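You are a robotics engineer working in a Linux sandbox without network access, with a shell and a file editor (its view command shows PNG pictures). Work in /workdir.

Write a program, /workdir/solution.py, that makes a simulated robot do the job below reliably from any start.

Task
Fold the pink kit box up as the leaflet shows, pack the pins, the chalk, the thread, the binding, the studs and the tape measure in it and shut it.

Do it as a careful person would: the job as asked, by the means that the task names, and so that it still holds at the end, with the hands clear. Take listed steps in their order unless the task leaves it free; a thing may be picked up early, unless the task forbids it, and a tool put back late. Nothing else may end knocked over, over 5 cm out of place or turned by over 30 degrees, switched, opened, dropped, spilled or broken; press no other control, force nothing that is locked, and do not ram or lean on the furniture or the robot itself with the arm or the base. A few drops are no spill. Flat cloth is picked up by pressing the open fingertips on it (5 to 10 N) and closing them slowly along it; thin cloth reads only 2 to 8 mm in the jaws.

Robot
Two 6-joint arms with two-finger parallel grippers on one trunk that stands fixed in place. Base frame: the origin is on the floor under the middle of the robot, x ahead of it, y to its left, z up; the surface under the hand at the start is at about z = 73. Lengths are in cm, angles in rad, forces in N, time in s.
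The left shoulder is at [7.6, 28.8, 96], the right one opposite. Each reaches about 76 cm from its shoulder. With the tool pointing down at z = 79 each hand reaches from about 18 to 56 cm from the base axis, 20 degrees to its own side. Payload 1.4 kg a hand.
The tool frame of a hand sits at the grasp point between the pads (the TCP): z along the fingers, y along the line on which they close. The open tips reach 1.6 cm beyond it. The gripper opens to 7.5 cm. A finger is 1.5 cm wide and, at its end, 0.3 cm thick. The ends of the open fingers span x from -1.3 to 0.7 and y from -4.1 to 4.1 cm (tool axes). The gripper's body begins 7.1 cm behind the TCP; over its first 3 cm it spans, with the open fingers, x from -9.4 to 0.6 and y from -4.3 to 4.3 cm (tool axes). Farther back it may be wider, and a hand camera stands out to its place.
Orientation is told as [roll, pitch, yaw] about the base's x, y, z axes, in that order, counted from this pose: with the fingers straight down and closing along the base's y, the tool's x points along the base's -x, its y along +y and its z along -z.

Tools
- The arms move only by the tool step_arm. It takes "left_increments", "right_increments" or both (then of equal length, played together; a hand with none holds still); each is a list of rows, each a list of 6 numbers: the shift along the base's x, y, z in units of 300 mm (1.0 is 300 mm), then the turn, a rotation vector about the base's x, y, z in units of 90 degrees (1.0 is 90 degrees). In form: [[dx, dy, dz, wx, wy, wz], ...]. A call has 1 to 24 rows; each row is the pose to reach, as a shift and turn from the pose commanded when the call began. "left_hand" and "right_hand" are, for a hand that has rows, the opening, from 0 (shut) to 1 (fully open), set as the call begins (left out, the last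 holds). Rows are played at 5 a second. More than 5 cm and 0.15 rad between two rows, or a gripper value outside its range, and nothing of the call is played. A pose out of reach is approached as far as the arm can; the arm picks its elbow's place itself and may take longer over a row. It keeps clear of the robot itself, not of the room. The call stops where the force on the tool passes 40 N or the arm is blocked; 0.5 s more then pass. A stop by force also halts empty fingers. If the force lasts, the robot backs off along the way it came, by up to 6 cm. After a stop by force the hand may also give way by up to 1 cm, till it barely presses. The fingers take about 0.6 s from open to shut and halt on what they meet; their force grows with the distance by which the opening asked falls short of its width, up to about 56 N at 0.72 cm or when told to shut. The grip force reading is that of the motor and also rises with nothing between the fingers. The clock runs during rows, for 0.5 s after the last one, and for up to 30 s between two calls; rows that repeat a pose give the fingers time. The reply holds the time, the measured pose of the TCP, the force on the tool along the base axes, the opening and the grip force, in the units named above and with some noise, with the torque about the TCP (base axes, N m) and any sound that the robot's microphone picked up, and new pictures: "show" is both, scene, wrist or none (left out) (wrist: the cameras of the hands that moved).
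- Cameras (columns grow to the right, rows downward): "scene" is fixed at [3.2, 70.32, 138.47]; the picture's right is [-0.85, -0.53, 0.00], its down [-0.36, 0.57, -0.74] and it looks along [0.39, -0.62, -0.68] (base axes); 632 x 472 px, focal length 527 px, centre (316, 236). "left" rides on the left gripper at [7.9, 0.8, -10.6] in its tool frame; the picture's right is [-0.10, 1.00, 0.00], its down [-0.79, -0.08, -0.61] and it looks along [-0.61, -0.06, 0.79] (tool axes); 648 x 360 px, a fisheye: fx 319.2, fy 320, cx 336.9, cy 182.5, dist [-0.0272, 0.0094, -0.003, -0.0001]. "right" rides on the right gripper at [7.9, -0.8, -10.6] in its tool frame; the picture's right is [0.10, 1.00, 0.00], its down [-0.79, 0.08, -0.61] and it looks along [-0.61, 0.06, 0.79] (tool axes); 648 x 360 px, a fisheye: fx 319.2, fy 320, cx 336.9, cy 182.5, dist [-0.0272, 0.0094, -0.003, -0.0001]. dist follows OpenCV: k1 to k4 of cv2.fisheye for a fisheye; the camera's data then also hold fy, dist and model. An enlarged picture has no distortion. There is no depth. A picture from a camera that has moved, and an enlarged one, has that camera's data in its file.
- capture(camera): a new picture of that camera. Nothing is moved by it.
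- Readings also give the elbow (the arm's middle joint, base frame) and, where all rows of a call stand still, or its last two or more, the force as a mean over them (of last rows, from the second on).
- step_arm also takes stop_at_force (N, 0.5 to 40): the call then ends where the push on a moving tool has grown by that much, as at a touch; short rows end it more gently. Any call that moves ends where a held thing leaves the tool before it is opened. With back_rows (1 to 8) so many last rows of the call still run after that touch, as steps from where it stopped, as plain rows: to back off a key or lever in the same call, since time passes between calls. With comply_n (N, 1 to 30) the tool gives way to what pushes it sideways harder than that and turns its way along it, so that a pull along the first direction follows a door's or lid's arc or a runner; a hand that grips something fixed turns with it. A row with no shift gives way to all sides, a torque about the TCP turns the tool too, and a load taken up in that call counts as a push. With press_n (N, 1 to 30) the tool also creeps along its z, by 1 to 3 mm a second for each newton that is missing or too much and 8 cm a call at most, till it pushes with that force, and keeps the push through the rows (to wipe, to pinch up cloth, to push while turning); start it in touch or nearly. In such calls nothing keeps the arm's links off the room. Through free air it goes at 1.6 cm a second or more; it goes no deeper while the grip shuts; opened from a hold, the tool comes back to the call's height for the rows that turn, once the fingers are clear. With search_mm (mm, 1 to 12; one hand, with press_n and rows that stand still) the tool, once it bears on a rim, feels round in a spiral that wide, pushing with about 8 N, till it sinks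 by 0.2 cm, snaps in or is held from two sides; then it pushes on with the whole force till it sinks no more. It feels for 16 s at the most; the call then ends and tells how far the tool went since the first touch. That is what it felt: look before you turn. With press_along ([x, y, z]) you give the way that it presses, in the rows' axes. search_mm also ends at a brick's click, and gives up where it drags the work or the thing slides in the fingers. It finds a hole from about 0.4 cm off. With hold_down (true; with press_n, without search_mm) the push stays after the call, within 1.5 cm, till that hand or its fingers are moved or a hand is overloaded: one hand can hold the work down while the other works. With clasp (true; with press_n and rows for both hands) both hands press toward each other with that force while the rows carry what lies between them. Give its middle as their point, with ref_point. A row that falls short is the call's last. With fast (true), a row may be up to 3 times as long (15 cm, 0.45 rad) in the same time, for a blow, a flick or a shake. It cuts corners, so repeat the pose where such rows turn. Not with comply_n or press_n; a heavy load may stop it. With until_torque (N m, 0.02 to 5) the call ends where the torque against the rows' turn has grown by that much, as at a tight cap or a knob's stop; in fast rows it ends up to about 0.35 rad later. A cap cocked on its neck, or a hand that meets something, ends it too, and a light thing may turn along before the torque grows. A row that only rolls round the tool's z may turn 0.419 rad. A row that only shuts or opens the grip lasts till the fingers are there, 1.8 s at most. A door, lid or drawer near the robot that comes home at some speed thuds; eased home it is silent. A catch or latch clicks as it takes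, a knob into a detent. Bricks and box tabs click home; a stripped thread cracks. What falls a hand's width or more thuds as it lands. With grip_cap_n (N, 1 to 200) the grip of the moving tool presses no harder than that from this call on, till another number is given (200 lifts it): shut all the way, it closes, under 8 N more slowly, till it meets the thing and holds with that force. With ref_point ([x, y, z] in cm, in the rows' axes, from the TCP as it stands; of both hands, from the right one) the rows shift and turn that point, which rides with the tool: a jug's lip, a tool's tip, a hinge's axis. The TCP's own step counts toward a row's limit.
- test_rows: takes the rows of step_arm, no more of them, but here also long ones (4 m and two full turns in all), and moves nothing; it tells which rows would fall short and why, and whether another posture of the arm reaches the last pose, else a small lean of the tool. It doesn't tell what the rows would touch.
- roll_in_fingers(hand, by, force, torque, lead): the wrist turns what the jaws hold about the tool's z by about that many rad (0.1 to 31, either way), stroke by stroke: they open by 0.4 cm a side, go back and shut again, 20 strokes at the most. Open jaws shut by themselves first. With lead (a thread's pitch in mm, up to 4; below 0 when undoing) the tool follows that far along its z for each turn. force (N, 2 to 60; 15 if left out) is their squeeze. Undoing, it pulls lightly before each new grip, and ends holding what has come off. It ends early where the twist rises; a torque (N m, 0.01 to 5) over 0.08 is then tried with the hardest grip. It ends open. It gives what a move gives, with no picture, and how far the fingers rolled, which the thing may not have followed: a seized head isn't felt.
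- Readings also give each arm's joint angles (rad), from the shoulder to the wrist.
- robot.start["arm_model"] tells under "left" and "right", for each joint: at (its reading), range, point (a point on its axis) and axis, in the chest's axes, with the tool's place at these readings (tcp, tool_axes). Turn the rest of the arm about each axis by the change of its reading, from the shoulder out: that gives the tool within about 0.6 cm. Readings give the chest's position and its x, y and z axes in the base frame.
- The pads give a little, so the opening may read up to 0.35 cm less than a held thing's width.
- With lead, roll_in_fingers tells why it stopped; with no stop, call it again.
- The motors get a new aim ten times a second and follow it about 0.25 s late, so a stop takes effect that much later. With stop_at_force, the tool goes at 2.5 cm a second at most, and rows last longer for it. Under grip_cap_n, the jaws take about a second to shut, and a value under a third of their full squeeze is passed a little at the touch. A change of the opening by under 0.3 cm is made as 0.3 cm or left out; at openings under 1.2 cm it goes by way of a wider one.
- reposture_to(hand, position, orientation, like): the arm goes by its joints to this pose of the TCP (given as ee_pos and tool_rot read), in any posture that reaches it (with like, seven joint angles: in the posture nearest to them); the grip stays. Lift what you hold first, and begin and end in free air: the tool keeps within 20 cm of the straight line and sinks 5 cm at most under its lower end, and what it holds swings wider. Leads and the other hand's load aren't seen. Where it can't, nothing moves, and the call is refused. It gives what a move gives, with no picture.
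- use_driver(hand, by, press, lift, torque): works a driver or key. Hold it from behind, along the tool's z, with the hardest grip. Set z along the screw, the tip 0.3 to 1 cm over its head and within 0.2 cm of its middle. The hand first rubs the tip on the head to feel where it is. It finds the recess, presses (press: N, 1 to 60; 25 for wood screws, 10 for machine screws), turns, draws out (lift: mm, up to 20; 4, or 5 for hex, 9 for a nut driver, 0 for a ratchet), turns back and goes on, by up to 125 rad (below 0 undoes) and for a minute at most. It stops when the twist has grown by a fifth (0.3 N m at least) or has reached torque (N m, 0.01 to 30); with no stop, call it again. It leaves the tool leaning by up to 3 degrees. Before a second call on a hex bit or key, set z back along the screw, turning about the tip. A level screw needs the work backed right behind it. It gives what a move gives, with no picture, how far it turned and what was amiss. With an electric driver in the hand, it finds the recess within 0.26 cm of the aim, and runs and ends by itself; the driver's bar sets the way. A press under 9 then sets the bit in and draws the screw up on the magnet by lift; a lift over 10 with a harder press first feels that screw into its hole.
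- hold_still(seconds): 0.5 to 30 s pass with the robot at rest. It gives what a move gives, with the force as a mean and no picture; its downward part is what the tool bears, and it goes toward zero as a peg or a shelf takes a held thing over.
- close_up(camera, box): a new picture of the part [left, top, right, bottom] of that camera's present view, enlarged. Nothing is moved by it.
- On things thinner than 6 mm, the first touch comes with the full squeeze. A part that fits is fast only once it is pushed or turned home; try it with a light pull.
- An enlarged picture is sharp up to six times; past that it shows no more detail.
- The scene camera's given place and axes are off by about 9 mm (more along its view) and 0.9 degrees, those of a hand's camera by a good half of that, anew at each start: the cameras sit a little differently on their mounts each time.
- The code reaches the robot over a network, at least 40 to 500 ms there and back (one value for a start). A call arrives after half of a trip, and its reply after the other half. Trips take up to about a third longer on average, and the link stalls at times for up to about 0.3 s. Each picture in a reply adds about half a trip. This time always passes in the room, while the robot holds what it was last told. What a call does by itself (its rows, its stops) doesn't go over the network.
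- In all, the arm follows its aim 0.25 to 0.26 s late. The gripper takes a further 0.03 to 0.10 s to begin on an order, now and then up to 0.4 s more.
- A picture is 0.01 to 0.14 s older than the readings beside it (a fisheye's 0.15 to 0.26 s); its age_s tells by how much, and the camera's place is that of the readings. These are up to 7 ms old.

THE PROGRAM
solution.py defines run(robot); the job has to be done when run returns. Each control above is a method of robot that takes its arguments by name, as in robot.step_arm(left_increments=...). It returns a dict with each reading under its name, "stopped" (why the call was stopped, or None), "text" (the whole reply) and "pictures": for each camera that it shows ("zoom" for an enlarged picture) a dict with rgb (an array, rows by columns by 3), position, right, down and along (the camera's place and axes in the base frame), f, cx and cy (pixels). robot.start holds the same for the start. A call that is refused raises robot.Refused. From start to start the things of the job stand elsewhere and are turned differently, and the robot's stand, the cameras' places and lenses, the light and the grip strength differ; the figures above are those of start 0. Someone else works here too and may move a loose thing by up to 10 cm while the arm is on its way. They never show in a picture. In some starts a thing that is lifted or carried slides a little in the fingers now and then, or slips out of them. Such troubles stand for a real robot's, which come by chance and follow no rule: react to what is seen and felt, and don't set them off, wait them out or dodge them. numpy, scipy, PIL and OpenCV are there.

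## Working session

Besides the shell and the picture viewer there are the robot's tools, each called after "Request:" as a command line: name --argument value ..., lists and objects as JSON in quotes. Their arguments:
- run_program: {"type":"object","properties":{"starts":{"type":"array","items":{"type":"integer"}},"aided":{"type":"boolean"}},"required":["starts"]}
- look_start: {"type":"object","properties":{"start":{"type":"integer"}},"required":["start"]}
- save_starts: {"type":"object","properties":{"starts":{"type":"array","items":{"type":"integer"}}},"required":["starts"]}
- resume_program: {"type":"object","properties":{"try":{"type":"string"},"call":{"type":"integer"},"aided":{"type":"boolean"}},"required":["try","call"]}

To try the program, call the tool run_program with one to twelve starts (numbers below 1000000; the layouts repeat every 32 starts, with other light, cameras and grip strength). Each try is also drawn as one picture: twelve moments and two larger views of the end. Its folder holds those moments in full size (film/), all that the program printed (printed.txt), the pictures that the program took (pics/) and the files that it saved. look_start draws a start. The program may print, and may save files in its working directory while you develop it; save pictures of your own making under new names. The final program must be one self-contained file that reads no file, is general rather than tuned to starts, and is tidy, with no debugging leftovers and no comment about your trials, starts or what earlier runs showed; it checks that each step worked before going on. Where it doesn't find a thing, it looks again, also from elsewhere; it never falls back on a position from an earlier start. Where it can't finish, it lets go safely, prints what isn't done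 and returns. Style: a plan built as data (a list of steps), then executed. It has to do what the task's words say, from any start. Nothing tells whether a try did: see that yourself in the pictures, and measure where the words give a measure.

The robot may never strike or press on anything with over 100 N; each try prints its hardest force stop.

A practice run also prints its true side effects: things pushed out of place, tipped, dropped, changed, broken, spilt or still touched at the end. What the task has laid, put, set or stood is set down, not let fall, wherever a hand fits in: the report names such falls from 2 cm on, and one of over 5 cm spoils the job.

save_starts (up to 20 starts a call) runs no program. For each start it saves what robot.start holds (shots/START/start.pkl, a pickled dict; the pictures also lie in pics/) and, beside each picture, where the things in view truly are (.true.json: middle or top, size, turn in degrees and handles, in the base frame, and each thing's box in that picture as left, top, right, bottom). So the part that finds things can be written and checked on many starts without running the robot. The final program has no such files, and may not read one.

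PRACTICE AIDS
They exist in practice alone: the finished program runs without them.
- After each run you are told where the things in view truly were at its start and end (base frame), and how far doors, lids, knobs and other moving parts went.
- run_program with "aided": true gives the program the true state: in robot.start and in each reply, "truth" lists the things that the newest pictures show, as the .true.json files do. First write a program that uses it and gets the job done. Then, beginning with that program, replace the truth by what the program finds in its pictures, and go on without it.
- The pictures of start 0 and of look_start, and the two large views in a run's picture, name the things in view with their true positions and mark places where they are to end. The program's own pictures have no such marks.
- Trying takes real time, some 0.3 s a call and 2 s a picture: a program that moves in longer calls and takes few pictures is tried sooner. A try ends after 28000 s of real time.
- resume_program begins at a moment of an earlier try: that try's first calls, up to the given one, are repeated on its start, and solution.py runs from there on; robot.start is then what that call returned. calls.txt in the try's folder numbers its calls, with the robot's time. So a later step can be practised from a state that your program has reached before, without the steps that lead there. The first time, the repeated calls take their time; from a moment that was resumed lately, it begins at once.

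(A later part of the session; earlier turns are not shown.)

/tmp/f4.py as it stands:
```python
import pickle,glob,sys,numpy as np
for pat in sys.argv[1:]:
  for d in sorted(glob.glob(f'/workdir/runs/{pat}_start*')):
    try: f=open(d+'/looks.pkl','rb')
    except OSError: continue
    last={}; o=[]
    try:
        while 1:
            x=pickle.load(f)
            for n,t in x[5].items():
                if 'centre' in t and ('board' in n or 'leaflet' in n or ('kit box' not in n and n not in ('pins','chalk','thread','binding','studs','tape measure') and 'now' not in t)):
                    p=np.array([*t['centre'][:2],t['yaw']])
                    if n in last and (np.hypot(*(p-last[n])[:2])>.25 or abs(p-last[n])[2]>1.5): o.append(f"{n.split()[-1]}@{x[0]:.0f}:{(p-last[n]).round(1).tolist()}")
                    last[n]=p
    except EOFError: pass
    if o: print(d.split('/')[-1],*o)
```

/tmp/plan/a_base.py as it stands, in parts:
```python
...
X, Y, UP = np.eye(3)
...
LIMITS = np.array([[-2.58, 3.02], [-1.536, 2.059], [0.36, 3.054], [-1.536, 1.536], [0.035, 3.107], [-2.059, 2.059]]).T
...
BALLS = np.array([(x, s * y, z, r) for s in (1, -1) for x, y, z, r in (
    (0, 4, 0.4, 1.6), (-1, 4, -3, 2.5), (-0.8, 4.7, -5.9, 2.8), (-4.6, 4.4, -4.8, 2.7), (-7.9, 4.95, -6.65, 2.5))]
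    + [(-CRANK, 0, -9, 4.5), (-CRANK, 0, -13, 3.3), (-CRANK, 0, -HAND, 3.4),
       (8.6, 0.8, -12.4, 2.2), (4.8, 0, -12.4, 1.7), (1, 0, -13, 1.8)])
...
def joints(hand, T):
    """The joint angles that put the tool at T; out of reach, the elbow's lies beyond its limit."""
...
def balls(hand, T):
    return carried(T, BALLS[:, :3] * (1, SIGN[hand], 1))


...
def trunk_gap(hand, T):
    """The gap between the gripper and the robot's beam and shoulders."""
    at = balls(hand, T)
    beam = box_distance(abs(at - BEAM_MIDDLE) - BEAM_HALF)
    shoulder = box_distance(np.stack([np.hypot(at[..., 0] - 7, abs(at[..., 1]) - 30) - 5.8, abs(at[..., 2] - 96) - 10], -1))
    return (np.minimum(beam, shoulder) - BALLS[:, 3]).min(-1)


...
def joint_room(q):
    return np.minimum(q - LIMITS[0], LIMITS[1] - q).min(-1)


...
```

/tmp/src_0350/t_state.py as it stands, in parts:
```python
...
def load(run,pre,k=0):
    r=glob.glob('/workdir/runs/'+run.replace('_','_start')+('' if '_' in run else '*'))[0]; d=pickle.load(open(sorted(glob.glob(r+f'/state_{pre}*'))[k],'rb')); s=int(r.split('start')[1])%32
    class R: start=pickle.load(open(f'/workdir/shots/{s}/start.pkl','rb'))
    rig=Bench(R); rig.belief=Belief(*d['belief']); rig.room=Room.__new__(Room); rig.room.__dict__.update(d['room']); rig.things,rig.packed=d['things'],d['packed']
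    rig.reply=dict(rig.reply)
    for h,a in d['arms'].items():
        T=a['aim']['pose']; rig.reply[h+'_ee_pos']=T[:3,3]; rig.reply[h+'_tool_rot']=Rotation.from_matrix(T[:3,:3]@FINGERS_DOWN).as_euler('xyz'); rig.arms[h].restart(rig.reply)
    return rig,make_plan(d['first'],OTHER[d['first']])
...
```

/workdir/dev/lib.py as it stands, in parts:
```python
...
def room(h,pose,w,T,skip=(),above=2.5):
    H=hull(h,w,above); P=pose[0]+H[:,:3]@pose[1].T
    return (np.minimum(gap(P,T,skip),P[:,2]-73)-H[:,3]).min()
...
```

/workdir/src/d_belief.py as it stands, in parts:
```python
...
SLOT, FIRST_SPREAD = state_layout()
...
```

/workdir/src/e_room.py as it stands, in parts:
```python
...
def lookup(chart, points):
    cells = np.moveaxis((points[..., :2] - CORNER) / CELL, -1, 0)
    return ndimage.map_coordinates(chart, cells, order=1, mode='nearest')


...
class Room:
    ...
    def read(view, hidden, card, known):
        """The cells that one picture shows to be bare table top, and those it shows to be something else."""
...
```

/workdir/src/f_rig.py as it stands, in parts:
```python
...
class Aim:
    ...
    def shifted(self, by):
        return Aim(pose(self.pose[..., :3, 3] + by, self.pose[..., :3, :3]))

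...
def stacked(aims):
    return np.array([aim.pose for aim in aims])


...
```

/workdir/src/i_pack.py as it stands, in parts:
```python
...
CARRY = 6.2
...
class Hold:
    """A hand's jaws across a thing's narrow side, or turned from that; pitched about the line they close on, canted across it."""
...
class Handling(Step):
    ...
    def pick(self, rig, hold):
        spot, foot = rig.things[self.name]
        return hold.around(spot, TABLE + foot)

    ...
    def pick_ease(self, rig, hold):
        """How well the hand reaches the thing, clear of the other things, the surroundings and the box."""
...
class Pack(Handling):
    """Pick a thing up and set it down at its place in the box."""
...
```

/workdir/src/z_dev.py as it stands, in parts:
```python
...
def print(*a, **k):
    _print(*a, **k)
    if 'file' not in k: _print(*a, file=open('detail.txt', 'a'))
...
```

```bash
cd /workdir; python3 /tmp/f4.py 117; cat src/i_pack.py; grep -n -i "studs" runs/117_start145/detail.txt | cut -c1-200 | head -50
```

```text
117_start145 leaflet@1997:[0.6, -2.7, 2.0]
117_start147 board@973:[0.3, -1.8, 4.0]


# ---------------------------------------------------------------- packing

CARRY = 6.2
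CANTS = 0, 4, -4, 7, -7, 10, -10, 13, -13


@dataclass(frozen=True)
class Hold:
    """A hand's jaws across a thing's narrow side, or turned from that; pitched about the line they close on, canted across it."""
    hand: str
    pitch: float = 0
    turn: float = 0
    cant: float = 0

    @property
    def clearance(self):
        """How high above what the thing lies on the lowest point of the open fingers is to be."""
        return 0.35 - 0.025 * abs(self.cant)

    def around(self, spot, foot):
        level = axes_of(-UP, np.array([*polar(spot[2] + self.turn), 0]))
        axes = level @ rot(X, self.cant) @ rot(Y, self.pitch)
        tip = np.array([*spot[:2], foot + self.clearance + 0.0105 * abs(self.pitch) + 0.058 * abs(self.cant)])
        return Aim(pose(tip + polar(self.pitch) @ (0.35, 0.8) * level[:, 0] - TIP * axes[:, 2], axes))


@dataclass(frozen=True)
class Load:
    """A thing in a hand: the aim at which it was picked up, and the opening at which the jaws hold it."""
    name: str
    hand: str
    pick: Aim
    width: float

    def check(self, rig):
        if rig.width(self.hand) < self.width - 1:
            rig.load = None
            rig.hunt(self.name)
            raise Trouble(f'the {self.name} slipped out')

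    def plumb(self, rig, height):
        """The aim straight above or below the hand, so much higher than where the thing was picked up."""
        here = Aim(rig.tool(self.hand))
        return here.shifted((self.pick.pose[2, 3] + height - here.pose[2, 3]) * UP)

    def bring(self, rig, put):
        """Lift the thing and carry it to above an aim."""
        rig.move(self.hand, [self.plumb(rig, CARRY)], pace=2)
        self.check(rig)
        rig.fly(self.hand, put.shifted(CARRY * UP).pose, floor=3)
        self.check(rig)

    def set_down(self, rig, put):
        rig.move(self.hand, [put.shifted(2.2 * UP)], pace=1.5, free=True)
        rig.move(self.hand, [put], pace=0.6)
        self.check(rig)
        rig.grip(self.hand, self.width + 1)
        rig.load = None
        rig.move(self.hand, [put.shifted(CARRY * UP)], pace=2, rest=2)

    def put_back(self, rig):
        """Set the thing down where it was picked up, or failing that right below the hand."""
        for _ in range(2):
            with suppress(Trouble):
                self.bring(rig, self.pick)
                self.set_down(rig, self.pick)
            if not rig.load:
                return
        self.set_down(rig, self.plumb(rig, 0))


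@dataclass(frozen=True)
class Handling(Step):
    """What is common to the steps that pick a thing up and set it down."""
    name: str
    tries = 8

    def span(self, hold):
        return THINGS[self.name].size[hold.turn % 180 == 0]

    def pick(self, rig, hold):
        spot, foot = rig.things[self.name]
        return hold.around(spot, TABLE + foot)

    def finger_room(self, rig, hold):
        """The gap to the other things where the fingers go down beside this one."""
        half = self.span(hold) / 2
        faces = carried(lying(rig.things[self.name][0] + (0, 0, hold.turn)), list(product((-1.5, 0, 1.5), (half, -half), [0])))
        return min(THINGS[name].gap(spot, faces).min() for name, (spot, _) in rig.things.items() if name != self.name)

    def opening(self, rig, hold):
        return min(JAWS, self.span(hold) + np.clip(self.finger_room(rig, hold) - 0.3, 0.9, 2.6))

    def pick_ease(self, rig, hold):
        """How well the hand reaches the thing, clear of the other things, the surroundings and the box."""
        hand, aim = hold.hand, self.pick(rig, hold)
        poses = stacked([aim, aim.shifted(CARRY * UP)])
        ease = min(10 * joint_room(joints(hand, poses) - rig.belief.x[SLOT[hand][:6]]).min(), trunk_gap(hand, poses).min() - 0.8)
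        if ease <= 0:
            return ease
        skin = gripper_skin(6.6)
        points = carried(aim.pose, skin[:, :3])
        lowest = (points[:, 2] - skin[:, 3]).min() - TABLE - rig.things[self.name][1] - 1.9
        tall = (lookup(rig.room.to_tall, balls(hand, aim.pose)) - BALLS[:, 3]).min() + 1
        card = (card_gap(rig.belief.frames(), points) - skin[:, 3]).min()
        return min(ease, 3 * lowest, tall, 3 * card, max(0.1, self.finger_room(rig, hold) - 0.7))

    def best_hold(self, rig, hand, pitch, turn_by):
        """The ease of the best hold at this pitch, and that hold."""
        holds = [Hold(hand, pitch, turn, cant) for turn, cant in product(range(0, 360, 30 if THINGS[self.name].round else turn_by), CANTS)]
        return max(((min(self.pick_ease(rig, hold), 1.5) * (1 - abs(hold.cant) / 20), hold) for hold in holds), key=lambda pair: pair[0])

    def moved(self, rig, old):
        return norm((rig.things[self.name][0] - old) * (1, 1, 0.06))

    def hover(self, rig, hold):
        """Bring the open hand over the thing, following it if it has moved."""
        def go_over():
            rig.park(OTHER[hold.hand])
            rig.fly(hold.hand, self.pick(rig, hold).shifted(CARRY * UP).pose, self.opening(rig, hold), floor=3)

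        for _ in range(3):
            go_over()
            old = rig.things[self.name][0]
            in_view = rig.locate(self.name, hold.hand)
            if self.pick_ease(rig, hold) <= self.least_ease:
                raise Trouble(f'the {self.name} lay elsewhere')
            if self.moved(rig, old) < 2:
                if not in_view:
                    go_over()
                return
        raise Trouble(f'the {self.name} does not lie still')

    def straddle(self, rig, hold):
        """Lower the open jaws round the thing, feel for what it lies on, and return the aim just above that."""
        hand = hold.hand
        for attempt in range(3):
            self.hover(rig, hold)
            pick, old = self.pick(rig, hold), rig.things[self.name][0]
            rig.move(hand, [pick.shifted(2.5 * UP)], pace=2, width=self.opening(rig, hold), free=True)
            rig.move(hand, [pick.shifted(-1.3 * UP)], pace=0.8, rest=2)
            rise = (rig.tool(hand) - pick.pose)[2] @ (0, 0, TIP, 1) + hold.clearance
            rig.move(hand, [pick.shifted(rise * UP)], pace=1)
            in_view = rig.spot_thing(self.name, [rig.view(hand)], 0.45)
            if rise < 0.9 + 0.2 * attempt and self.moved(rig, old) < 1.2 + 0.3 * attempt and (in_view or attempt):
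                return pick.shifted(rise * UP)
            rig.move(hand, [pick.shifted(CARRY * UP)], pace=2)
        raise Trouble(f'the fingers do not get down beside the {self.name}')

    def take(self, rig, hold):
        """Close the jaws on the thing, and return it as the hand's load."""
        hand, pick = hold.hand, self.straddle(rig, hold)
        rig.grip(hand, 0, cap=22, rest=6)
        width = rig.width(hand)
        if abs(width + 0.15 - self.span(hold)) > 0.8:
            rig.grip(hand, width + 1 if width > 1 else 0)
            rig.move(hand, [pick.shifted(CARRY * UP)], pace=2)
            raise Trouble(f'the jaws did not close on the {self.name}')
        rig.load = Load(self.name, hand, pick, width)
        return rig.load


@dataclass(frozen=True)
class Pack(Handling):
    """Pick a thing up and set it down at its place in the box."""
    least_ease = 0.15

    def __str__(self):
        return f'packing the {self.name}'

    def done(self, rig):
        return self.name in rig.packed

    def each_way(self, rig, angles):
        for hand, pitch in product(HANDS[::-1], (0, 10, -12, -24)):
            ease, hold = self.best_hold(rig, hand, pitch, 180)
            for yaw in (90, -90):
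                put = Hold(hand, pitch).around((*THINGS[self.name].slot, yaw), CARD + 0.1)
                gap = body_gap(put.pose, angles, THINGS[self.name].size[1] + 0.9)
                if ease > 0.3 and gap > 0.1:
                    drawback = min(0.6, abs(pitch) / 100 + 0.3 * (1.5 - ease) + max(0, 0.6 - gap))
                    yield Way(hold, **{hand: [put.shifted(CARRY * UP), put]}, drawback=drawback)

    def ways(self, rig, angles):
        return list(self.each_way(rig, angles))

    def perform(self, rig, way):
        hand, slot = way.choice.hand, THINGS[self.name].slot
        put = getattr(way, hand)[-1]
        load = self.take(rig, way.choice)
        load.bring(rig, put.within(rig.frame))
        rig.look(hand)
        load.set_down(rig, put.within(rig.frame))
        rig.things[self.name] = np.array([*carried(rig.frame, [(*slot, 0)])[0, :2], rig.belief.spot[2] + 90]), CARD
        rig.packed[self.name] = np.array([*slot, 90])
        rig.look(hand)
        rig.locate(self.name, hand, 0.6)


@dataclass(frozen=True)
class Fetch(Handling):
    """Move a thing to a handier place on the table, if no hold that reaches it would fit into the box."""
    least_ease = 0

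    def __str__(self):
        return f'fetching the {self.name}'

    def done(self, rig):
        return self.name in rig.packed or any(Pack(self.name).each_way(rig, rig.belief.angles))

    def free_spots(self, rig):
        """Spots between where the board and the blank lay at first, and so surely on the table, clear of the other things."""
        places = PLANE[::4, ::4].reshape(-1, 3)
        others = [norm(places[:, :2] - spot[:2]) - 8 for name, (spot, _) in rig.things.items() if name != self.name]
        gap = np.min([lookup(rig.room.to_unproven, places) - 6, lookup(rig.room.to_board, places) - 5, *others], 0)
        return np.array([(*place[:2], yaw) for place in places[gap > 0] for yaw in range(-180, 180, 15)])

    def ways(self, rig, angles):
        spots, ways = self.free_spots(rig), []
        away = norm(spots[:, :2] - rig.things[self.name][0][:2])

        def reach(hold):
            put = hold.around((0, 0, 0), 0.1).within(lying(spots))
            return np.minimum(rig.ease(hold.hand, put), rig.ease(hold.hand, put.shifted(CARRY * UP)))

        again = np.max([reach(Hold(hand, 0, turn)) for hand, turn in product(HANDS, (0, 180))], 0)
        for hand in HANDS:
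            ease, hold = max((self.best_hold(rig, hand, pitch, 90) for pitch in (0, -12, -24, -32, -38, -42, -45)), key=lambda pair: pair[0])
            open_spots = (np.minimum(again, reach(replace(hold, cant=0))) > 1) & (ease > 0)
            while open_spots.any():
                k = np.where(open_spots, away, np.inf).argmin()
                put = replace(hold, cant=0).around(spots[k], TABLE + 0.1)
                room = np.r_[np.c_[arm_balls(hand, put.pose), ARM_RADII], [(*spots[k, :2], TABLE, 7)]]
                ways.append(Way((hold, spots[k], put), drawback=(1.5 - ease) / 4 + away[k] / 300, card=fold(angles), room=room))
                open_spots &= norm(spots[:, :2] - spots[k, :2]) > 5
        return ways or [Way(None)]

    def perform(self, rig, way):
        if not way.choice:
            rig.hunt(self.name)
            raise Trouble(f'the {self.name} seemed out of reach')
        hold, spot, put = way.choice
        load = self.take(rig, hold)
        load.bring(rig, put)
        load.set_down(rig, put)
        rig.things[self.name] = spot, 0
        rig.locate(self.name, hold.hand)
13:106 things {'pins': 1.9, 'chalk': 0.3, 'thread': 1.2, 'binding': 0.9, 'studs': 0.3, 'tape measure': 0.5}
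133:1316 == 28 packing the studs Hold(hand='right', pitch=10, turn=210, cant=0) 2.0
134:1321  thing studs True [0.06] [-1.2 -0.2  0. ]  
135:While packing the studs: the studs lay elsewhere
137:1389 == 27 fetching the studs None 2.0
138:1397  thing studs True [0.07, 0.09] [-1.4 -0.2  0. ]  
139:While fetching the studs: the studs seemed out of reach
141:1464 == 27 fetching the studs None 2.0
142:1472  thing studs True [0.06, 0.1] [-1.4 -0.2  0. ]  
143:While fetching the studs: the studs seemed out of reach
145:1539 == 27 fetching the studs None 2.0
146:1547  thing studs True [0.07, 0.09] [-1.3 -0.2  0. ]  
147:While fetching the studs: the studs seemed out of reach
149:1614 == 27 fetching the studs None 2.0
150:1622  thing studs True [0.07, 0.08] [-1.4 -0.2  0. ]  
151:While fetching the studs: the studs seemed out of reach
153:1689 == 27 fetching the studs None 2.0
154:1697  thing studs True [0.07, 0.07] [-1.  -0.5  0. ]  
155:While fetching the studs: the studs seemed out of reach
157:1764 == 28 packing the studs Hold(hand='right', pitch=10, turn=210, cant=-4) 2.0
158:1768  thing studs True [0.04] [-1.2 -0.1  0. ]  
159:1772  thing studs True [0.03] [-1.2 -0.1  0. ]  
163:1792  thing studs True [0.03] [-1.  -0.4  0. ]  [-0.1 -3.3 -4.8]
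```

View /workdir/runs/117_start145/film.png

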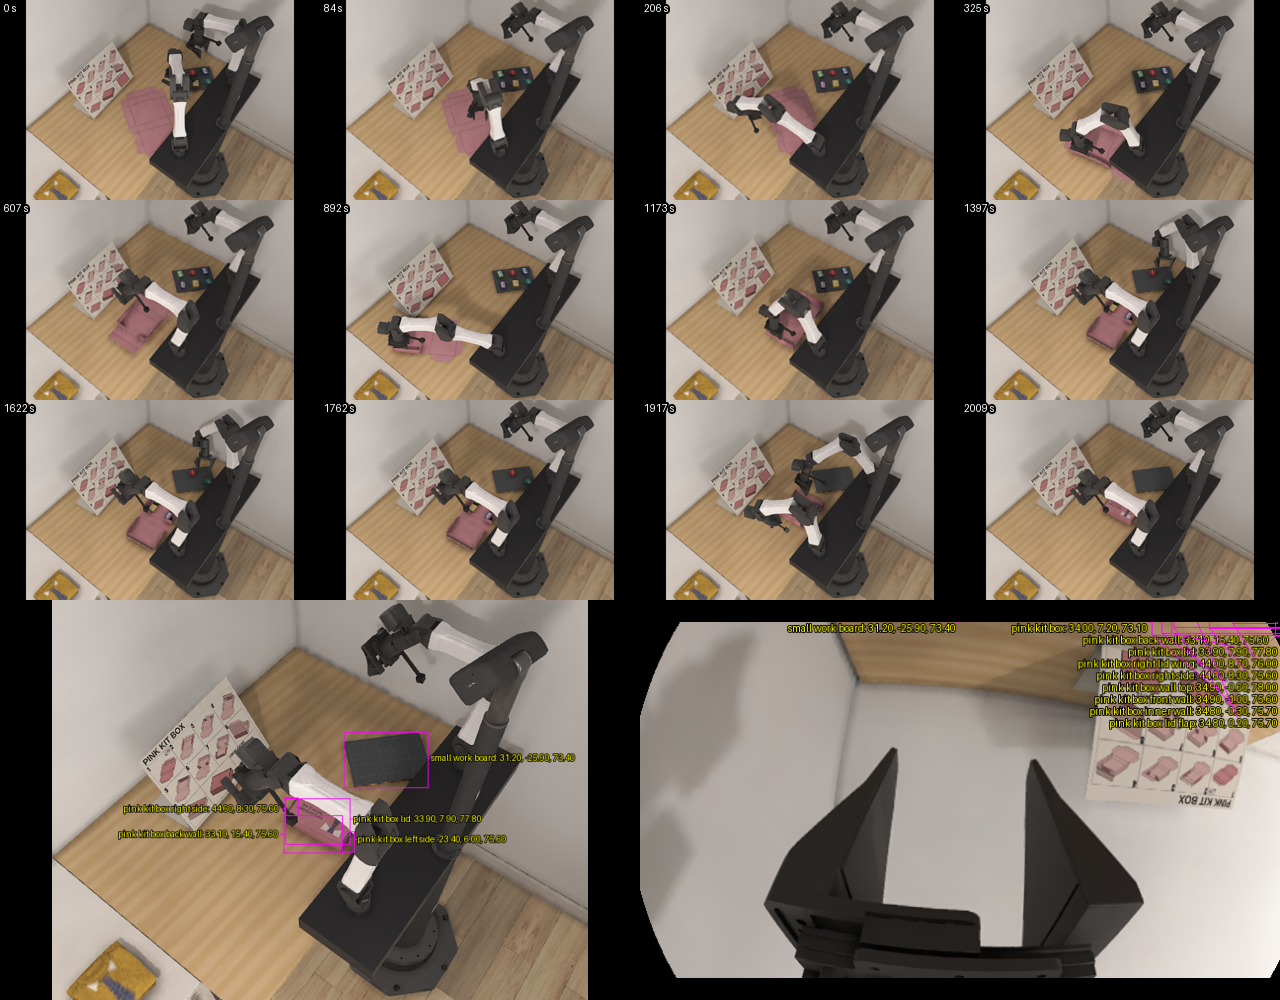

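```bash
cd /workdir; cat src/t_state.py; ls runs/117_start145 | head -60; cat src/z_dev.py | head -130
```

```text
# load(run, prefix) -> offline rig at a saved state
import pickle,time,sys,glob
exec(''.join(open(f).read() for f in sorted(glob.glob('/workdir/src/[a-k]_*.py'))))
np.set_printoptions(precision=2,suppress=True,linewidth=200)
def load(run,pre,k=0):
    r=glob.glob('/workdir/runs/'+run.replace('_','_start')+('' if '_' in run else '*'))[0]; d=pickle.load(open(sorted(glob.glob(r+f'/state_{pre}*'))[k],'rb')); s=int(r.split('start')[1])%32
    class R: start=pickle.load(open(f'/workdir/shots/{s}/start.pkl','rb'))
    rig=Bench(R); rig.belief=Belief(*d['belief']); rig.room=Room.__new__(Room); rig.room.__dict__.update(d['room']); rig.things,rig.packed=d['things'],d['packed']
    rig.reply=dict(rig.reply)
    for h,a in d['arms'].items():
        T=a['aim']['pose']; rig.reply[h+'_ee_pos']=T[:3,3]; rig.reply[h+'_tool_rot']=Rotation.from_matrix(T[:3,:3]@FINGERS_DOWN).as_euler('xyz'); rig.arms[h].restart(rig.reply)
    return rig,make_plan(d['first'],OTHER[d['first']])
def explain(rig,way,frame=None):
    frame=rig.frame if frame is None else frame
    for h in HANDS:
        for a in getattr(way,h):
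            a=a.within(frame); e=rig.belief.x[SLOT[h]]; q=joints(h,a.pose)-e[:6]; c=a.command(h)-e[:6]; rm=lambda q:np.minimum(q-LIMITS[0],LIMITS[1]-q)
            print(h,a.pose[:3,3].round(0),'room',rm(q).min().round(2),'j',rm(q).argmin()+1,'cmd',rm(c).min().round(2),'j',rm(c).argmin()+1,'trunk',trunk_gap(h,a.pose).round(1),'room',rig.room_gap(balls(h,a.pose),BALLS[:,3]).round(1),'lean',norm(chain(h,c+e[:6])[0][:3,3]-a.pose[:3,3]).round(1))
    if len(way.hold): print('stance',rig.find_stance(way,rig.belief.angles,frame)[0])
calls.txt
detail.txt
film
film.png
free.txt
looks.pkl
pics
printed.txt
solution.py
state_00_0121.2.pkl
state_00_0151.3.pkl
state_00_0176.0.pkl
state_01_0200.6.pkl
state_02_0250.4.pkl
state_02_0274.5.pkl
state_03_0297.9.pkl
state_03_0326.4.pkl
state_04_0375.5.pkl
state_04_0402.9.pkl
state_05_0466.6.pkl
state_06_0530.7.pkl
state_06_0561.1.pkl
state_06_0584.0.pkl
state_07_0603.1.pkl
state_08_0656.4.pkl
state_09_0726.8.pkl
state_10_0789.1.pkl
state_11_0854.0.pkl
state_11_0893.5.pkl
state_12_0919.0.pkl
state_13_0970.6.pkl
state_13_0995.0.pkl
state_14_1018.9.pkl
state_15_1069.8.pkl
state_15_1108.4.pkl
state_16_1135.4.pkl
state_20_1182.9.pkl
state_22_1220.3.pkl
state_24_1254.8.pkl
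state_26_1287.1.pkl
state_27_1388.6.pkl
state_27_1463.9.pkl
state_27_1539.0.pkl
state_27_1614.2.pkl
state_27_1689.2.pkl
state_28_1316.2.pkl
state_28_1764.0.pkl
state_30_1793.9.pkl
state_32_1832.2.pkl
state_33_1918.3.pkl


# ================================================================ development overlay
import pickle, time, base64, zlib
np.set_printoptions(precision=1, suppress=True, linewidth=200)
TRUTH, SEEN, LOG = {}, {}, []
DEV = dict(verbose=1, resume=None, stop=None, zoom=())
_call, _see, _mended = Rig.call, Rig.see, Fit.mended
def short(n): return ''.join(w[0] for w in n.split())
def dev_call(self, name, **kw):
    r = _call(self, name, **kw)
    for t in r.get('truth', []):
        n = t['name'].replace('pink kit box ', '').replace('lid wing', 'wing'); TRUTH[n] = t; SEEN[n] = self.reply['time']
    if 'click' in r['text'] or 'thud' in r['text']: note(self, [l for l in r['text'].split('\n') if 'click' in l or 'thud' in l])
    if name == 'step_arm' and (r['stopped'] or 'short' in r['text']): note(self, 'STOP', r['stopped'], [l[:150] for l in r['text'].split('\n') if 'short' in l])
    return r
def note(rig, *a): print(f"{rig.reply['time']:.0f}", *a, file=open('detail.txt', 'a'))
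def dev_mended(self, shots, worked):
    f = _mended(self, shots, worked); DEV['fit'] = f"{f.share:.2f}" + ('' if f is self else ' MENDED') + ''.join(f' !{short(n)}{a:.0f}/{s:.0f}' for n, a, s in zip(PANELS, f.agree, f.shown) if s > 10 and a < .5 * s); return f
Fit.mended = dev_mended
def status(rig):
    t = TRUTH.get('pink kit box'); s = rig.belief.spot; o = f'({s[0]:.0f},{s[1]:.0f},{wrap(s[2]):.0f})'
    if t:
        e = s - [*t['centre'][:2], t['yaw']]; e[2] = wrap(e[2]); o += f' e{e}' + (f" tilt{t['tilt']}" if t['tilt'] else '')
    for n, a in rig.belief.angles.items():
        v = TRUTH.get(n, {}).get('now', np.nan); fresh = SEEN.get(n, -9) > rig.reply['time'] - 3
        if fresh and abs(a - v) > 6 or abs(a - rig.told.get(n, 0)) > 3.5 or (fresh and abs(v - rig.told.get(n + '!', 0)) > 3.5):
            o += f" {short(n)}={a:.0f}/{v:.0f}{'' if fresh else '?'}"; rig.told[n] = a
            if fresh: rig.told[n + '!'] = v
    return o
def dev_see(self, shots, doubts=()):
    b = self.belief.copy()
    try: return _see(self, shots, doubts)
    finally:
        note(self, 'see', ''.join(s.view.camera[0] for s in shots), DEV.get('fit'), status(self))
        LOG.append((self.reply['time'], b, [(replace(s.view, rgb=cv2.imencode('.png', s.view.rgb)[1]), s.tool, np.packbits(s.hidden)) for s in shots], doubts, self.belief.copy(), dict(TRUTH), dict(SEEN)))
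        pickle.dump([(t, (b.x, b.P), [(v.__dict__, tl, h) for v, tl, h in s], d, (a.x, a.P), T, S) for t, b, s, d, a, T, S in LOG[-1:]][0], open('looks.pkl', 'ab')); LOG.clear()
Rig.call, Rig.see, Rig.told = dev_call, dev_see, {}
def peek(rig, tag, *hands, cams=('scene', 'left', 'right')):
    for c in cams: rig.call('capture', camera=c)
    t = TRUTH.get('pink kit box', {})
    note(rig, ' *', tag, np.round((np.linalg.inv(rig.frame) @ [*t['centre'], 1])[:2], 1), t.get('yaw'), t.get('tilt') or '', ' '.join(f"{short(n)}={v['now']:.0f}" for n, v in TRUTH.items() if 'now' in v and SEEN[n] > rig.reply['time'] - 1.5 and any(k in n for k in DEV.get('only', ('',)))),
         *[f"{h[0]}: F{(rig.frame[:3, :3].T @ rig.reply[h + '_wrist_force']).round().astype(int)} w{rig.width(h)} off{(np.linalg.inv(rig.frame)[:3, :3] @ (read_pose(rig.reply, h) - rig.arms[h].aim.pose)[:3, 3])}" for h in hands])
def zoom(rig, name, size=34):
    p = View.of('scene', rig.call('capture', camera='scene')['pictures']['scene']); P = rig.frame[:3, 3] + 4 * UP
    u, v = p.project(P); w = min(315, p.focal[0] * size / 2 / norm(P - p.origin)); h = min(235, w * .75); u, v = np.clip(u, w, 632 - w), np.clip(v, h, 472 - h)
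    cv2.imwrite(f"z{rig.reply['time']:05.0f}_{name}.png", rig.call('close_up', camera='scene', box=[int(u - w), int(v - h), int(u + w), int(v + h)])['pictures']['zoom']['rgb'][..., ::-1])
def save(rig, at, plan):
    rig.wait(.5)
    d = dict(at=at, first=plan[0].crease.split()[0], belief=(rig.belief.x, rig.belief.P), room=rig.room.__dict__, things=rig.things, packed=rig.packed, truth=TRUTH, time=rig.reply['time'],
             arms={h: {**a.__dict__, 'aim': a.aim.__dict__} for h, a in rig.arms.items()})
    pickle.dump(d, open(f"state_{at:02d}_{rig.reply['time']:06.1f}.pkl", 'wb'))
class Stop(BaseException): pass
_prepare, _slide, _execute, _survey, _plan = Site.prepare, Site.slide, execute, Bench.survey, best_plan
def dev_prepare(self, steps):
    at = self.plan.index(steps[0])
    if DEV['stop'] is not None and at >= DEV['stop']: save(self, at, self.plan); raise Stop
    save(self, at, self.plan); t = self.reply['time']; way = _prepare(self, steps); c = way.choice
    if self.reply['time'] > t: save(self, at, self.plan)
    c = c[0] if isinstance(c, tuple) and isinstance(c[0], Section) else c; c = getattr(c, 'section', c); c = (np.round(c.origin, 1).tolist(), c.facing, c.pitch) if isinstance(c, Section) else c if len(str(c)) < 50 else ''
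    note(self, '==', at, steps[0], c, f'{self.rate(way, self.frame[None])[0]:.1f}'); return way
def dev_slide(self, handle, path):
    note(self, 'slide', handle.choice and (handle.choice[0], handle.choice[1].section.pitch), path[0], path[-1]); _slide(self, handle, path)
def dev_execute(rig, plan):
    rig.plan = plan
    for s in plan[:DEV.get('at', DEV['resume']['at']) if DEV['resume'] else 0]: rig.worked |= Counter(s.outcome)
    return _execute(rig, plan, DEV.get('at', DEV['resume']['at']) if DEV['resume'] else 0)
Site.prepare, Site.slide, execute = dev_prepare, dev_slide, dev_execute
def dev_survey(rig):
    d = DEV['resume']
    if not d: _survey(rig); note(rig, 'things', {n: (round(float(norm(s[:2] - TRUTH[n]['centre'][:2])), 1) if n in TRUTH else s) for n, (s, f) in rig.things.items()}); return
    rig.belief = Belief(*d['belief']); rig.room = Room.__new__(Room); rig.room.__dict__.update(d['room']); rig.things, rig.packed = d['things'], d['packed'] or {}; TRUTH.update(d['truth']); SEEN.update(dict.fromkeys(TRUTH, -9))
    for h, a in d['arms'].items(): rig.arms[h].__dict__.update(a, aim=Aim(**a['aim']))
    rig.told.update(rig.belief.angles); rig.told.update({n + '!': a for n, a in rig.belief.angles.items()})
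def best_plan(rig):
    d = DEV['resume']; return make_plan(d['first'], OTHER[d['first']]) if d else _plan(rig)
Bench.survey = dev_survey
_run, _print = run, print
def print(*a, **k):
    _print(*a, **k)
    if 'file' not in k: _print(*a, file=open('detail.txt', 'a'))
def run(robot):
    try: _run(robot)
    except Stop: print('stopped')
    print('cpu', round(time.process_time()))
_move, _wait = Rig.move, Rig.wait
def traced(rig): return getattr(rig, 'tracing', False)
def dev_move(self, hand, aims, **kw):
    try:
        _move(self, hand, aims, **kw); off = (read_pose(self.reply, hand) - self.arms[hand].aim.pose)[:3, 3]
        if kw.get('free'): print(hand[0], round(self.reply['time']), *off.round(2), *np.degrees(self.arms[hand].trim).round(2), *joints(hand, self.arms[hand].aim.pose).round(2), file=open('free.txt', 'a'))
    finally:
        if traced(self):
            import inspect; f = [x for x in inspect.stack()[1:] if x.function not in ('follow', 'grip', 'move')][0]
            if f.function not in ('fly',):
                peek(self, f"{f.function[:4]}:{f.lineno}", *DEV.get('hands', [hand]), cams=DEV.get('cams', ('scene', hand)))
                if DEV.get('zooms') and hand in DEV.get('zoomhand', HANDS): zoom(self, f'{f.lineno}', DEV['zooms'])
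def dev_wait(self, s):
    _wait(self, s)
    if traced(self) and s > 1: peek(self, f'wait{s}', 'left', cams=DEV.get('cams', ('scene', 'left')))
Rig.move, Rig.wait = dev_move, dev_wait
_prep2 = Site.prepare
def dev_prepare2(self, steps):
    self.tracing = False
    if DEV.get('once') and self.__dict__.setdefault('begun', []).count(steps[0]) >= DEV['once']: save(self, self.plan.index(steps[0]), self.plan); raise Stop
    way = _prep2(self, steps); self.__dict__.setdefault('begun', []).append(steps[0]); self.tracing = self.plan.index(steps[0]) in DEV.get('trace', ()); return way
Site.prepare = dev_prepare2
_spot = Bench.spot_thing
def dev_spot(self, name, views, miss, *a):
    ok = _spot(self, name, views, miss, *a)
    if hasattr(self, 'plan'):
        t = TRUTH.get(name); s = self.things.get(name, [0 * UP])[0]; fits = [round(f[0], 2) for v in views for f in find_thing(v, THINGS[name], self.foot_at)]
        note(self, ' thing', name, ok, np.array(fits).round(2).tolist(), t and np.r_[s[:2] - t['centre'][:2], wrap(2 * (s[2] - t['yaw'])) / 2 * (not THINGS[name].round)], t and t['tilt'] or '', self.packed.get(name, ''))
    return ok
Bench.spot_thing = dev_spot
_fly = Rig.fly
def dev_fly(self, hand, goal, width=None, floor=0):
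    try: _fly(self, hand, goal, width, floor)
    except Trouble as t:
        if 'no free way' in str(t):
            pickle.dump(dict(belief=(self.belief.x, self.belief.P), room=self.room and self.room.__dict__, packed=self.packed, things=self.things, reply={k: v for k, v in self.reply.items() if k != 'pictures'}, hand=hand, goal=goal, floor=floor), open(f"noway_{self.reply['time']:06.1f}.pkl", 'wb'))
        raise
Rig.fly = dev_fly
_call3 = Rig.call
def dev_call3(self, name, **kw):
    r = _call3(self, name, **kw)
    if DEV.get('calls') and name != 'capture':
        rows = {k[0]: len(v) for k, v in kw.items() if 'increments' in k}
        note(self, '  call', name[:4], rows, *[f"| {h[0]} z{self.reply[h + '_ee_pos'][2]:.1f} F{np.round(self.reply[h + '_wrist_force']).astype(int)} cmd-{twist_to(read_pose(self.reply, h), self.arms[h].command) * [1, 1, 1, 57, 57, 57] if h[0] not in rows else ''}" for h in HANDS])
    return r
```

```bash
cd /workdir; sed -n 1,200p runs/117_start147/detail.txt | cut -c1-170 | awk '$1<1100 || $1=="While"' | tail -70
```

```text
271 see ls 0.93 (46,25,42) e[-0.8  0.6  1. ] ls=85/82 lfe=-10/-1 lbe=-5/-1
274 slide ('left side', 0) [46.1 24.7 42. ] [40.1 22.7 78. ]
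280 see l 0.81 !fw0/12 (46,25,42) e[-0.9  0.7  1. ] lfe=-10/-1
294 see ls 0.87 !fw1/14 !lfe10/21 (40,23,78) e[-0.8  0.5  1. ] lfe=-10/-1
296 == 2 lifting the right side ([10.6, 0.0], 1, 0) 2.0
299 see l 0.84 !fw0/12 (40,23,78) e[-0.9  0.5  1.1] lfe=-7/-1
319 see l 0.93 (40,22,78) e[-0.8  0.4  0.9] rs=11/16
322 == 2 lifting the right side ([10.6, 0.0], 1, 0) 2.0
324 see l 0.98 (40,22,78) e[-0.9  0.5  1. ]
344 see l 0.97 (40,21,78) e[-0.8  0.4  0.8] lfe=-4/-1? rs=22/26
348 == 3 folding the right side ([10.6, 0.0], 1, -10) 2.0
353 see l 0.89 (40,21,78) e[-0.9  0.5  1. ]
363 STOP stopped in row 9 (left hand): the held thing left the tool; the commanded pose is now the measured one []
397 see ls 0.76 !lfe12/26 (38,18,76) e[-0.7  0.5  0.8]
402 == 3 folding the right side ([10.6, 0.0], 1, -10) 2.0
405 see l 0.88 (38,18,76) e[-0.8  0.7  0.8]
414 STOP stopped in row 4 (left hand): the held thing left the tool; the commanded pose is now the measured one []
448 see ls 0.95 (37,16,74) e[-0.7  0.5  1.1] ls=80/82?
451 == 3 folding the right side ([10.6, 0.0], 1, -10) 2.0
454 see l 0.84 (37,16,74) e[-0.7  0.6  1.1]
While folding the right side: the flap is not between the jaws
525 see llrrs 0.91 (36,15,74) e[-0.9  0.5  0.5]
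528 == 3 folding the right side ([10.6, 0.0], 1, -10) 2.0
532 see l 0.84 (36,15,74) e[-0.9  0.7  0.7]
574 see ls 0.84 !rfe5/21 (36,15,74) e[-0.9  0.4  0.6] rs=83/84 rfe=-5/-1 rbe=-4/-1
577 slide ('right side', 0) [36.  14.7 73.6] [ 36.   34.7 181.6]
583 see l 0.93 (36,15,73) e[-1.   0.4  0.4]
603 see ls 0.85 !rfe17/37 (36,35,-179) e[-0.8  0.4 -0. ]
606 == 4 turning in the left front ear (1, 148) 1.6
617 see r 1.00 (36,35,-179) e[-0.9  0.5  0. ]
631 see l 0.81 (36,35,-179) e[-0.9  1.   0.3]
669 see lr 0.91 (35,35,-179) e[-1.2  0.7  0.4] lfe=88/86
671 == 5 turning in the right front ear (-1, 155) 2.0
678 see r 0.97 (35,35,-179) e[-1.2  0.6  0.4]
693 see l 0.89 (36,35,-179) e[-0.6  0.4 -0. ] rfe=-2/-1
731 see lr 0.95 (35,35,-178) e[-1.2  0.6  0.6] rfe=92/91
734 == 6 lifting the inner wall ([3.5, -13.6], 1, 0) 2.0
741 see l 0.85 (35,35,-178) e[-1.4  0.5  0.8]
760 see l 0.89 (35,34,-178) e[-1.   0.4  0.8] iw=1/8
764 == 6 lifting the inner wall ([3.5, -13.6], 1, 0) 2.0
766 see l 0.85 (35,34,-178) e[-1.2  0.5  0.9]
785 see l 0.89 (35,33,-178) e[-1.   0.3  0.8] iw=7/13
790 == 6 lifting the inner wall ([3.5, -13.6], 1, 0) 2.0
792 see l 0.88 (35,33,-178) e[-1.2  0.5  0.9] lbe=-1/-1?
810 see l 0.91 (35,33,-178) e[-0.9  0.3  0.7] iw=13/16
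814 == 6 lifting the inner wall ([3.5, -13.6], 1, 0) 2.0
817 see l 0.90 (35,33,-178) e[-1.1  0.5  0.8]
835 see l 0.82 (35,32,-178) e[-1.2  0.4  0.7] iw=21/19
837 == 7 raising the front wall ([0.0, -13.6], 1, -10) 1.3
850 see r 0.90 (35,32,-178) e[-1.2  0.5  0.6]
862 see l 0.92 (35,32,-178) e[-1.3  0.6  1. ]
891 see lr 0.92 (35,32,-178) e[-1.3  0.6  0.9] fw=49/51 iw=23/17
893 == 8 locking the inner wall ([5.0, -8.2], 1, 0) 1.3
897 see r 0.93 (35,32,-178) e[-1.3  0.5  0.9]
908 see l 0.95 (35,32,-178) e[-1.1  0.5  0.7]
937 STOP stopped in row 2 (left hand): the force on the tool passed its limit at 40 N (the readings are from after the stop); the commanded pose is now the measured one [
953 ['heard: click, click']
961 see lrs 0.98 (35,32,-178) e[-1.   0.4  0.9] fw=89/90 wt=80/80 iw=100/99 ls=89/89 lfe=88/90 rs=89/89
964 == 9 turning in the left back ear (1, 148) 2.0
973 see r 1.00 (35,32,-178) e[-1.   0.3  1. ]
986 see l 0.97 (35,32,-178) e[-0.8 -0.   1.1]
1024 see lr 0.96 (35,32,-179) e[-1.5  0.2  1.3] lbe=86/84
1027 == 10 turning in the right back ear (-1, 155) 0.8
1038 see r 1.00 (36,32,-179) e[-1.3  0.4  1.1]
1051 see l 0.74 (36,33,-179) e[-1.2  0.8  0.8]
1089 see lr 0.97 (35,33,-179) e[-1.2  0.6  1. ] rbe=91/91
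1092 slide ('left side', -10) [ 35.5  32.5 181. ] [57.5 34.5 85. ]
While folding the left wing: the flap is not between the jaws
While folding the right wing: the flap is not between the jaws
While packing the chalk: the chalk lay elsewhere
```

```bash
cd /workdir; cat pt; ./lk 117_147 294 397 448 525 574 603; cat > /tmp/g1.py <<'E'
exec(open('/workdir/src/t_state.py').read())
rig,plan=load('117_145','27',1)
st=Pack('studs'); print(rig.things['studs'], rig.belief.x[SLOT['right']][:6])
for pitch in (0,10,20,30,-12,-24):
  rows=[]
  for turn in range(0,360,30):
    for cant in (0,4,-4,10,-10):
      hold=Hold('right',pitch,turn,cant); hand='right'; aim=st.pick(rig,hold); poses=stacked([aim,aim.shifted(CARRY*UP)])
      q=joints(hand,poses)-rig.belief.x[SLOT[hand][:6]]
      rows.append((round(st.pick_ease(rig,hold),2),turn,cant,(10*joint_room(q)).round(2),(trunk_gap(hand,poses)-.8).round(2),round((lookup(rig.room.to_tall,balls(hand,aim.pose))-BALLS[:,3]).min()+1,1),q[0].round(2)))
  print(pitch); [print('  ',r) for r in sorted(rows,key=lambda r:-r[0])[:4]]
print(LIMITS)
E
python3 /tmp/g1.py
```

```text
#!/usr/bin/env python3
# pt RUN t... : tile the captures nearest these robot times (whole runs only)
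import sys,glob,subprocess,os
d=glob.glob('/workdir/runs/'+sys.argv[1].replace('_','_start'))[0]
T=[float(l.split()[1]) for l in open(d+'/calls.txt') if 'capture' in l or 'close_up' in l]; F=[f for f in sorted(glob.glob(d+'/pics/*.png'),key=lambda f:int(f.split('/')[-1].split('_')[0])) if '/000_' not in f]
T=T[-len(F):]; c=[F[min(range(len(T)),key=lambda k:abs(T[k]-float(a)))] for a in sys.argv[2:]]; print(len(T),len(F),[f.split('/')[-1] for f in c]); subprocess.run(['/workdir/pz',*c])
(array([ 20.1 , -29.29,   0.  ]), 0.9) [-0.   -0.    0.    0.04  0.01 -0.01]
0
   (np.float64(-0.29), 150, 10, array([4.02, 4.96]), array([-0.29,  0.13]), np.float64(16.0), array([0.08, 0.21, 2.65, 0.34, 1.7 , 0.62]))
   (np.float64(-0.57), 210, -10, array([3.97, 4.91]), array([-0.57,  0.13]), np.float64(15.7), array([ 0.  ,  0.21,  2.66,  0.32,  1.41, -0.52]))
   (np.float64(-0.61), 210, -4, array([3.45, 4.45]), array([-0.61, -0.61]), np.float64(17.0), array([ 0.09,  0.17,  2.71,  0.25,  1.49, -0.43]))
   (np.float64(-1.18), 150, 4, array([3.43, 4.44]), array([-1.18, -1.18]), np.float64(15.2), array([-0.01,  0.16,  2.71,  0.26,  1.62,  0.52]))
10
   (np.float64(0.2), 150, 10, array([5.37, 6.08]), array([0.81, 0.2 ]), np.float64(15.1), array([-0.01,  0.35,  2.52,  0.47,  1.62,  0.55]))
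   (np.float64(0.2), 210, -10, array([5.38, 6.09]), array([0.81, 0.2 ]), np.float64(16.8), array([ 0.08,  0.35,  2.52,  0.47,  1.48, -0.46]))
   (np.float64(0.11), 210, -4, array([4.95, 5.69]), array([0.4 , 0.11]), np.float64(18.1), array([ 0.15,  0.32,  2.56,  0.41,  1.56, -0.37]))
   (np.float64(-0.13), 150, 4, array([4.88, 5.63]), array([-0.13, -0.13]), np.float64(14.5), array([-0.08,  0.32,  2.57,  0.4 ,  1.55,  0.46]))
20
   (np.float64(0.49), 180, -4, array([6.6 , 6.98]), array([0.49, 0.49]), np.float64(17.2), array([-0.01,  0.49,  2.39,  0.57,  1.5 , -0.03]))
   (np.float64(0.47), 180, 4, array([6.64, 6.94]), array([0.47, 0.47]), np.float64(18.1), array([0.08, 0.49, 2.39, 0.57, 1.6 , 0.11]))
   (np.float64(0.41), 180, 0, array([6.6 , 7.03]), array([0.41, 0.41]), np.float64(17.7), array([0.03, 0.49, 2.39, 0.56, 1.55, 0.04]))
   (np.float64(0.18), 150, 4, array([6.36, 6.84]), array([1.3 , 0.18]), np.float64(13.9), array([-0.14,  0.48,  2.42,  0.55,  1.49,  0.4 ]))
30
   (np.float64(-0.59), 150, 0, array([7.69, 6.15]), array([1.84, 0.21]), np.float64(13.3), array([-0.21,  0.64,  2.29,  0.68,  1.41,  0.28]))
   (np.float64(-0.59), 180, 0, array([8.05, 5.76]), array([3.15, 2.2 ]), np.float64(17.7), array([0.03, 0.66, 2.23, 0.73, 1.54, 0.03]))
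   (np.float64(-0.59), 210, 0, array([7.86, 6.03]), array([1.84, 0.21]), np.float64(20.1), array([ 0.27,  0.64,  2.27,  0.7 ,  1.68, -0.21]))
   (np.float64(-1.0), 120, 10, array([7.11, 6.21]), array([-0.15, -1.  ]), np.float64(11.7), array([-0.37,  0.61,  2.34,  0.66,  1.36,  0.68]))
-12
   (np.float64(-2.22), 90, 10, array([3.57, 4.53]), array([-2.22, -1.66]), np.float64(16.9), array([0.03, 0.15, 2.7 , 0.44, 1.76, 1.61]))
   (np.float64(-2.22), 270, -10, array([3.53, 4.59]), array([-2.22, -1.66]), np.float64(11.5), array([ 0.06,  0.14,  2.7 ,  0.42,  1.34, -1.5 ]))
   (np.float64(-2.23), 150, 10, array([2.54, 3.74]), array([-2.23, -0.34]), np.float64(17.0), array([0.21, 0.05, 2.8 , 0.2 , 1.83, 0.72]))
   (np.float64(-2.25), 120, 10, array([3.22, 4.32]), array([-2.25, -1.33]), np.float64(16.1), array([0.12, 0.11, 2.73, 0.33, 1.82, 1.17]))
-24
   (np.float64(-2.28), 90, 10, array([2.29, 2.29]), array([-2.28, -1.67]), np.float64(18.8), array([0.24, 0.2 , 2.66, 0.52, 1.92, 1.83]))
   (np.float64(-2.28), 270, -10, array([3.32, 3.32]), array([-2.28, -1.67]), np.float64(9.5), array([-0.15,  0.18,  2.68,  0.49,  1.17, -1.73]))
   (np.float64(-2.79), 60, 10, array([-1.67, -1.67]), array([-2.79, -0.8 ]), np.float64(16.0), array([0.11, 0.26, 2.59, 0.64, 1.79, 2.23]))
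   (np.float64(-2.79), 300, -10, array([-0.74, -0.74]), array([-2.79, -0.8 ]), np.float64(12.5), array([-0.03,  0.25,  2.6 ,  0.62,  1.29, -2.13]))
[[-2.58 -1.54  0.36 -1.54  0.04 -2.06]
 [ 3.02  2.06  3.05  1.54  3.11  2.06]]
```

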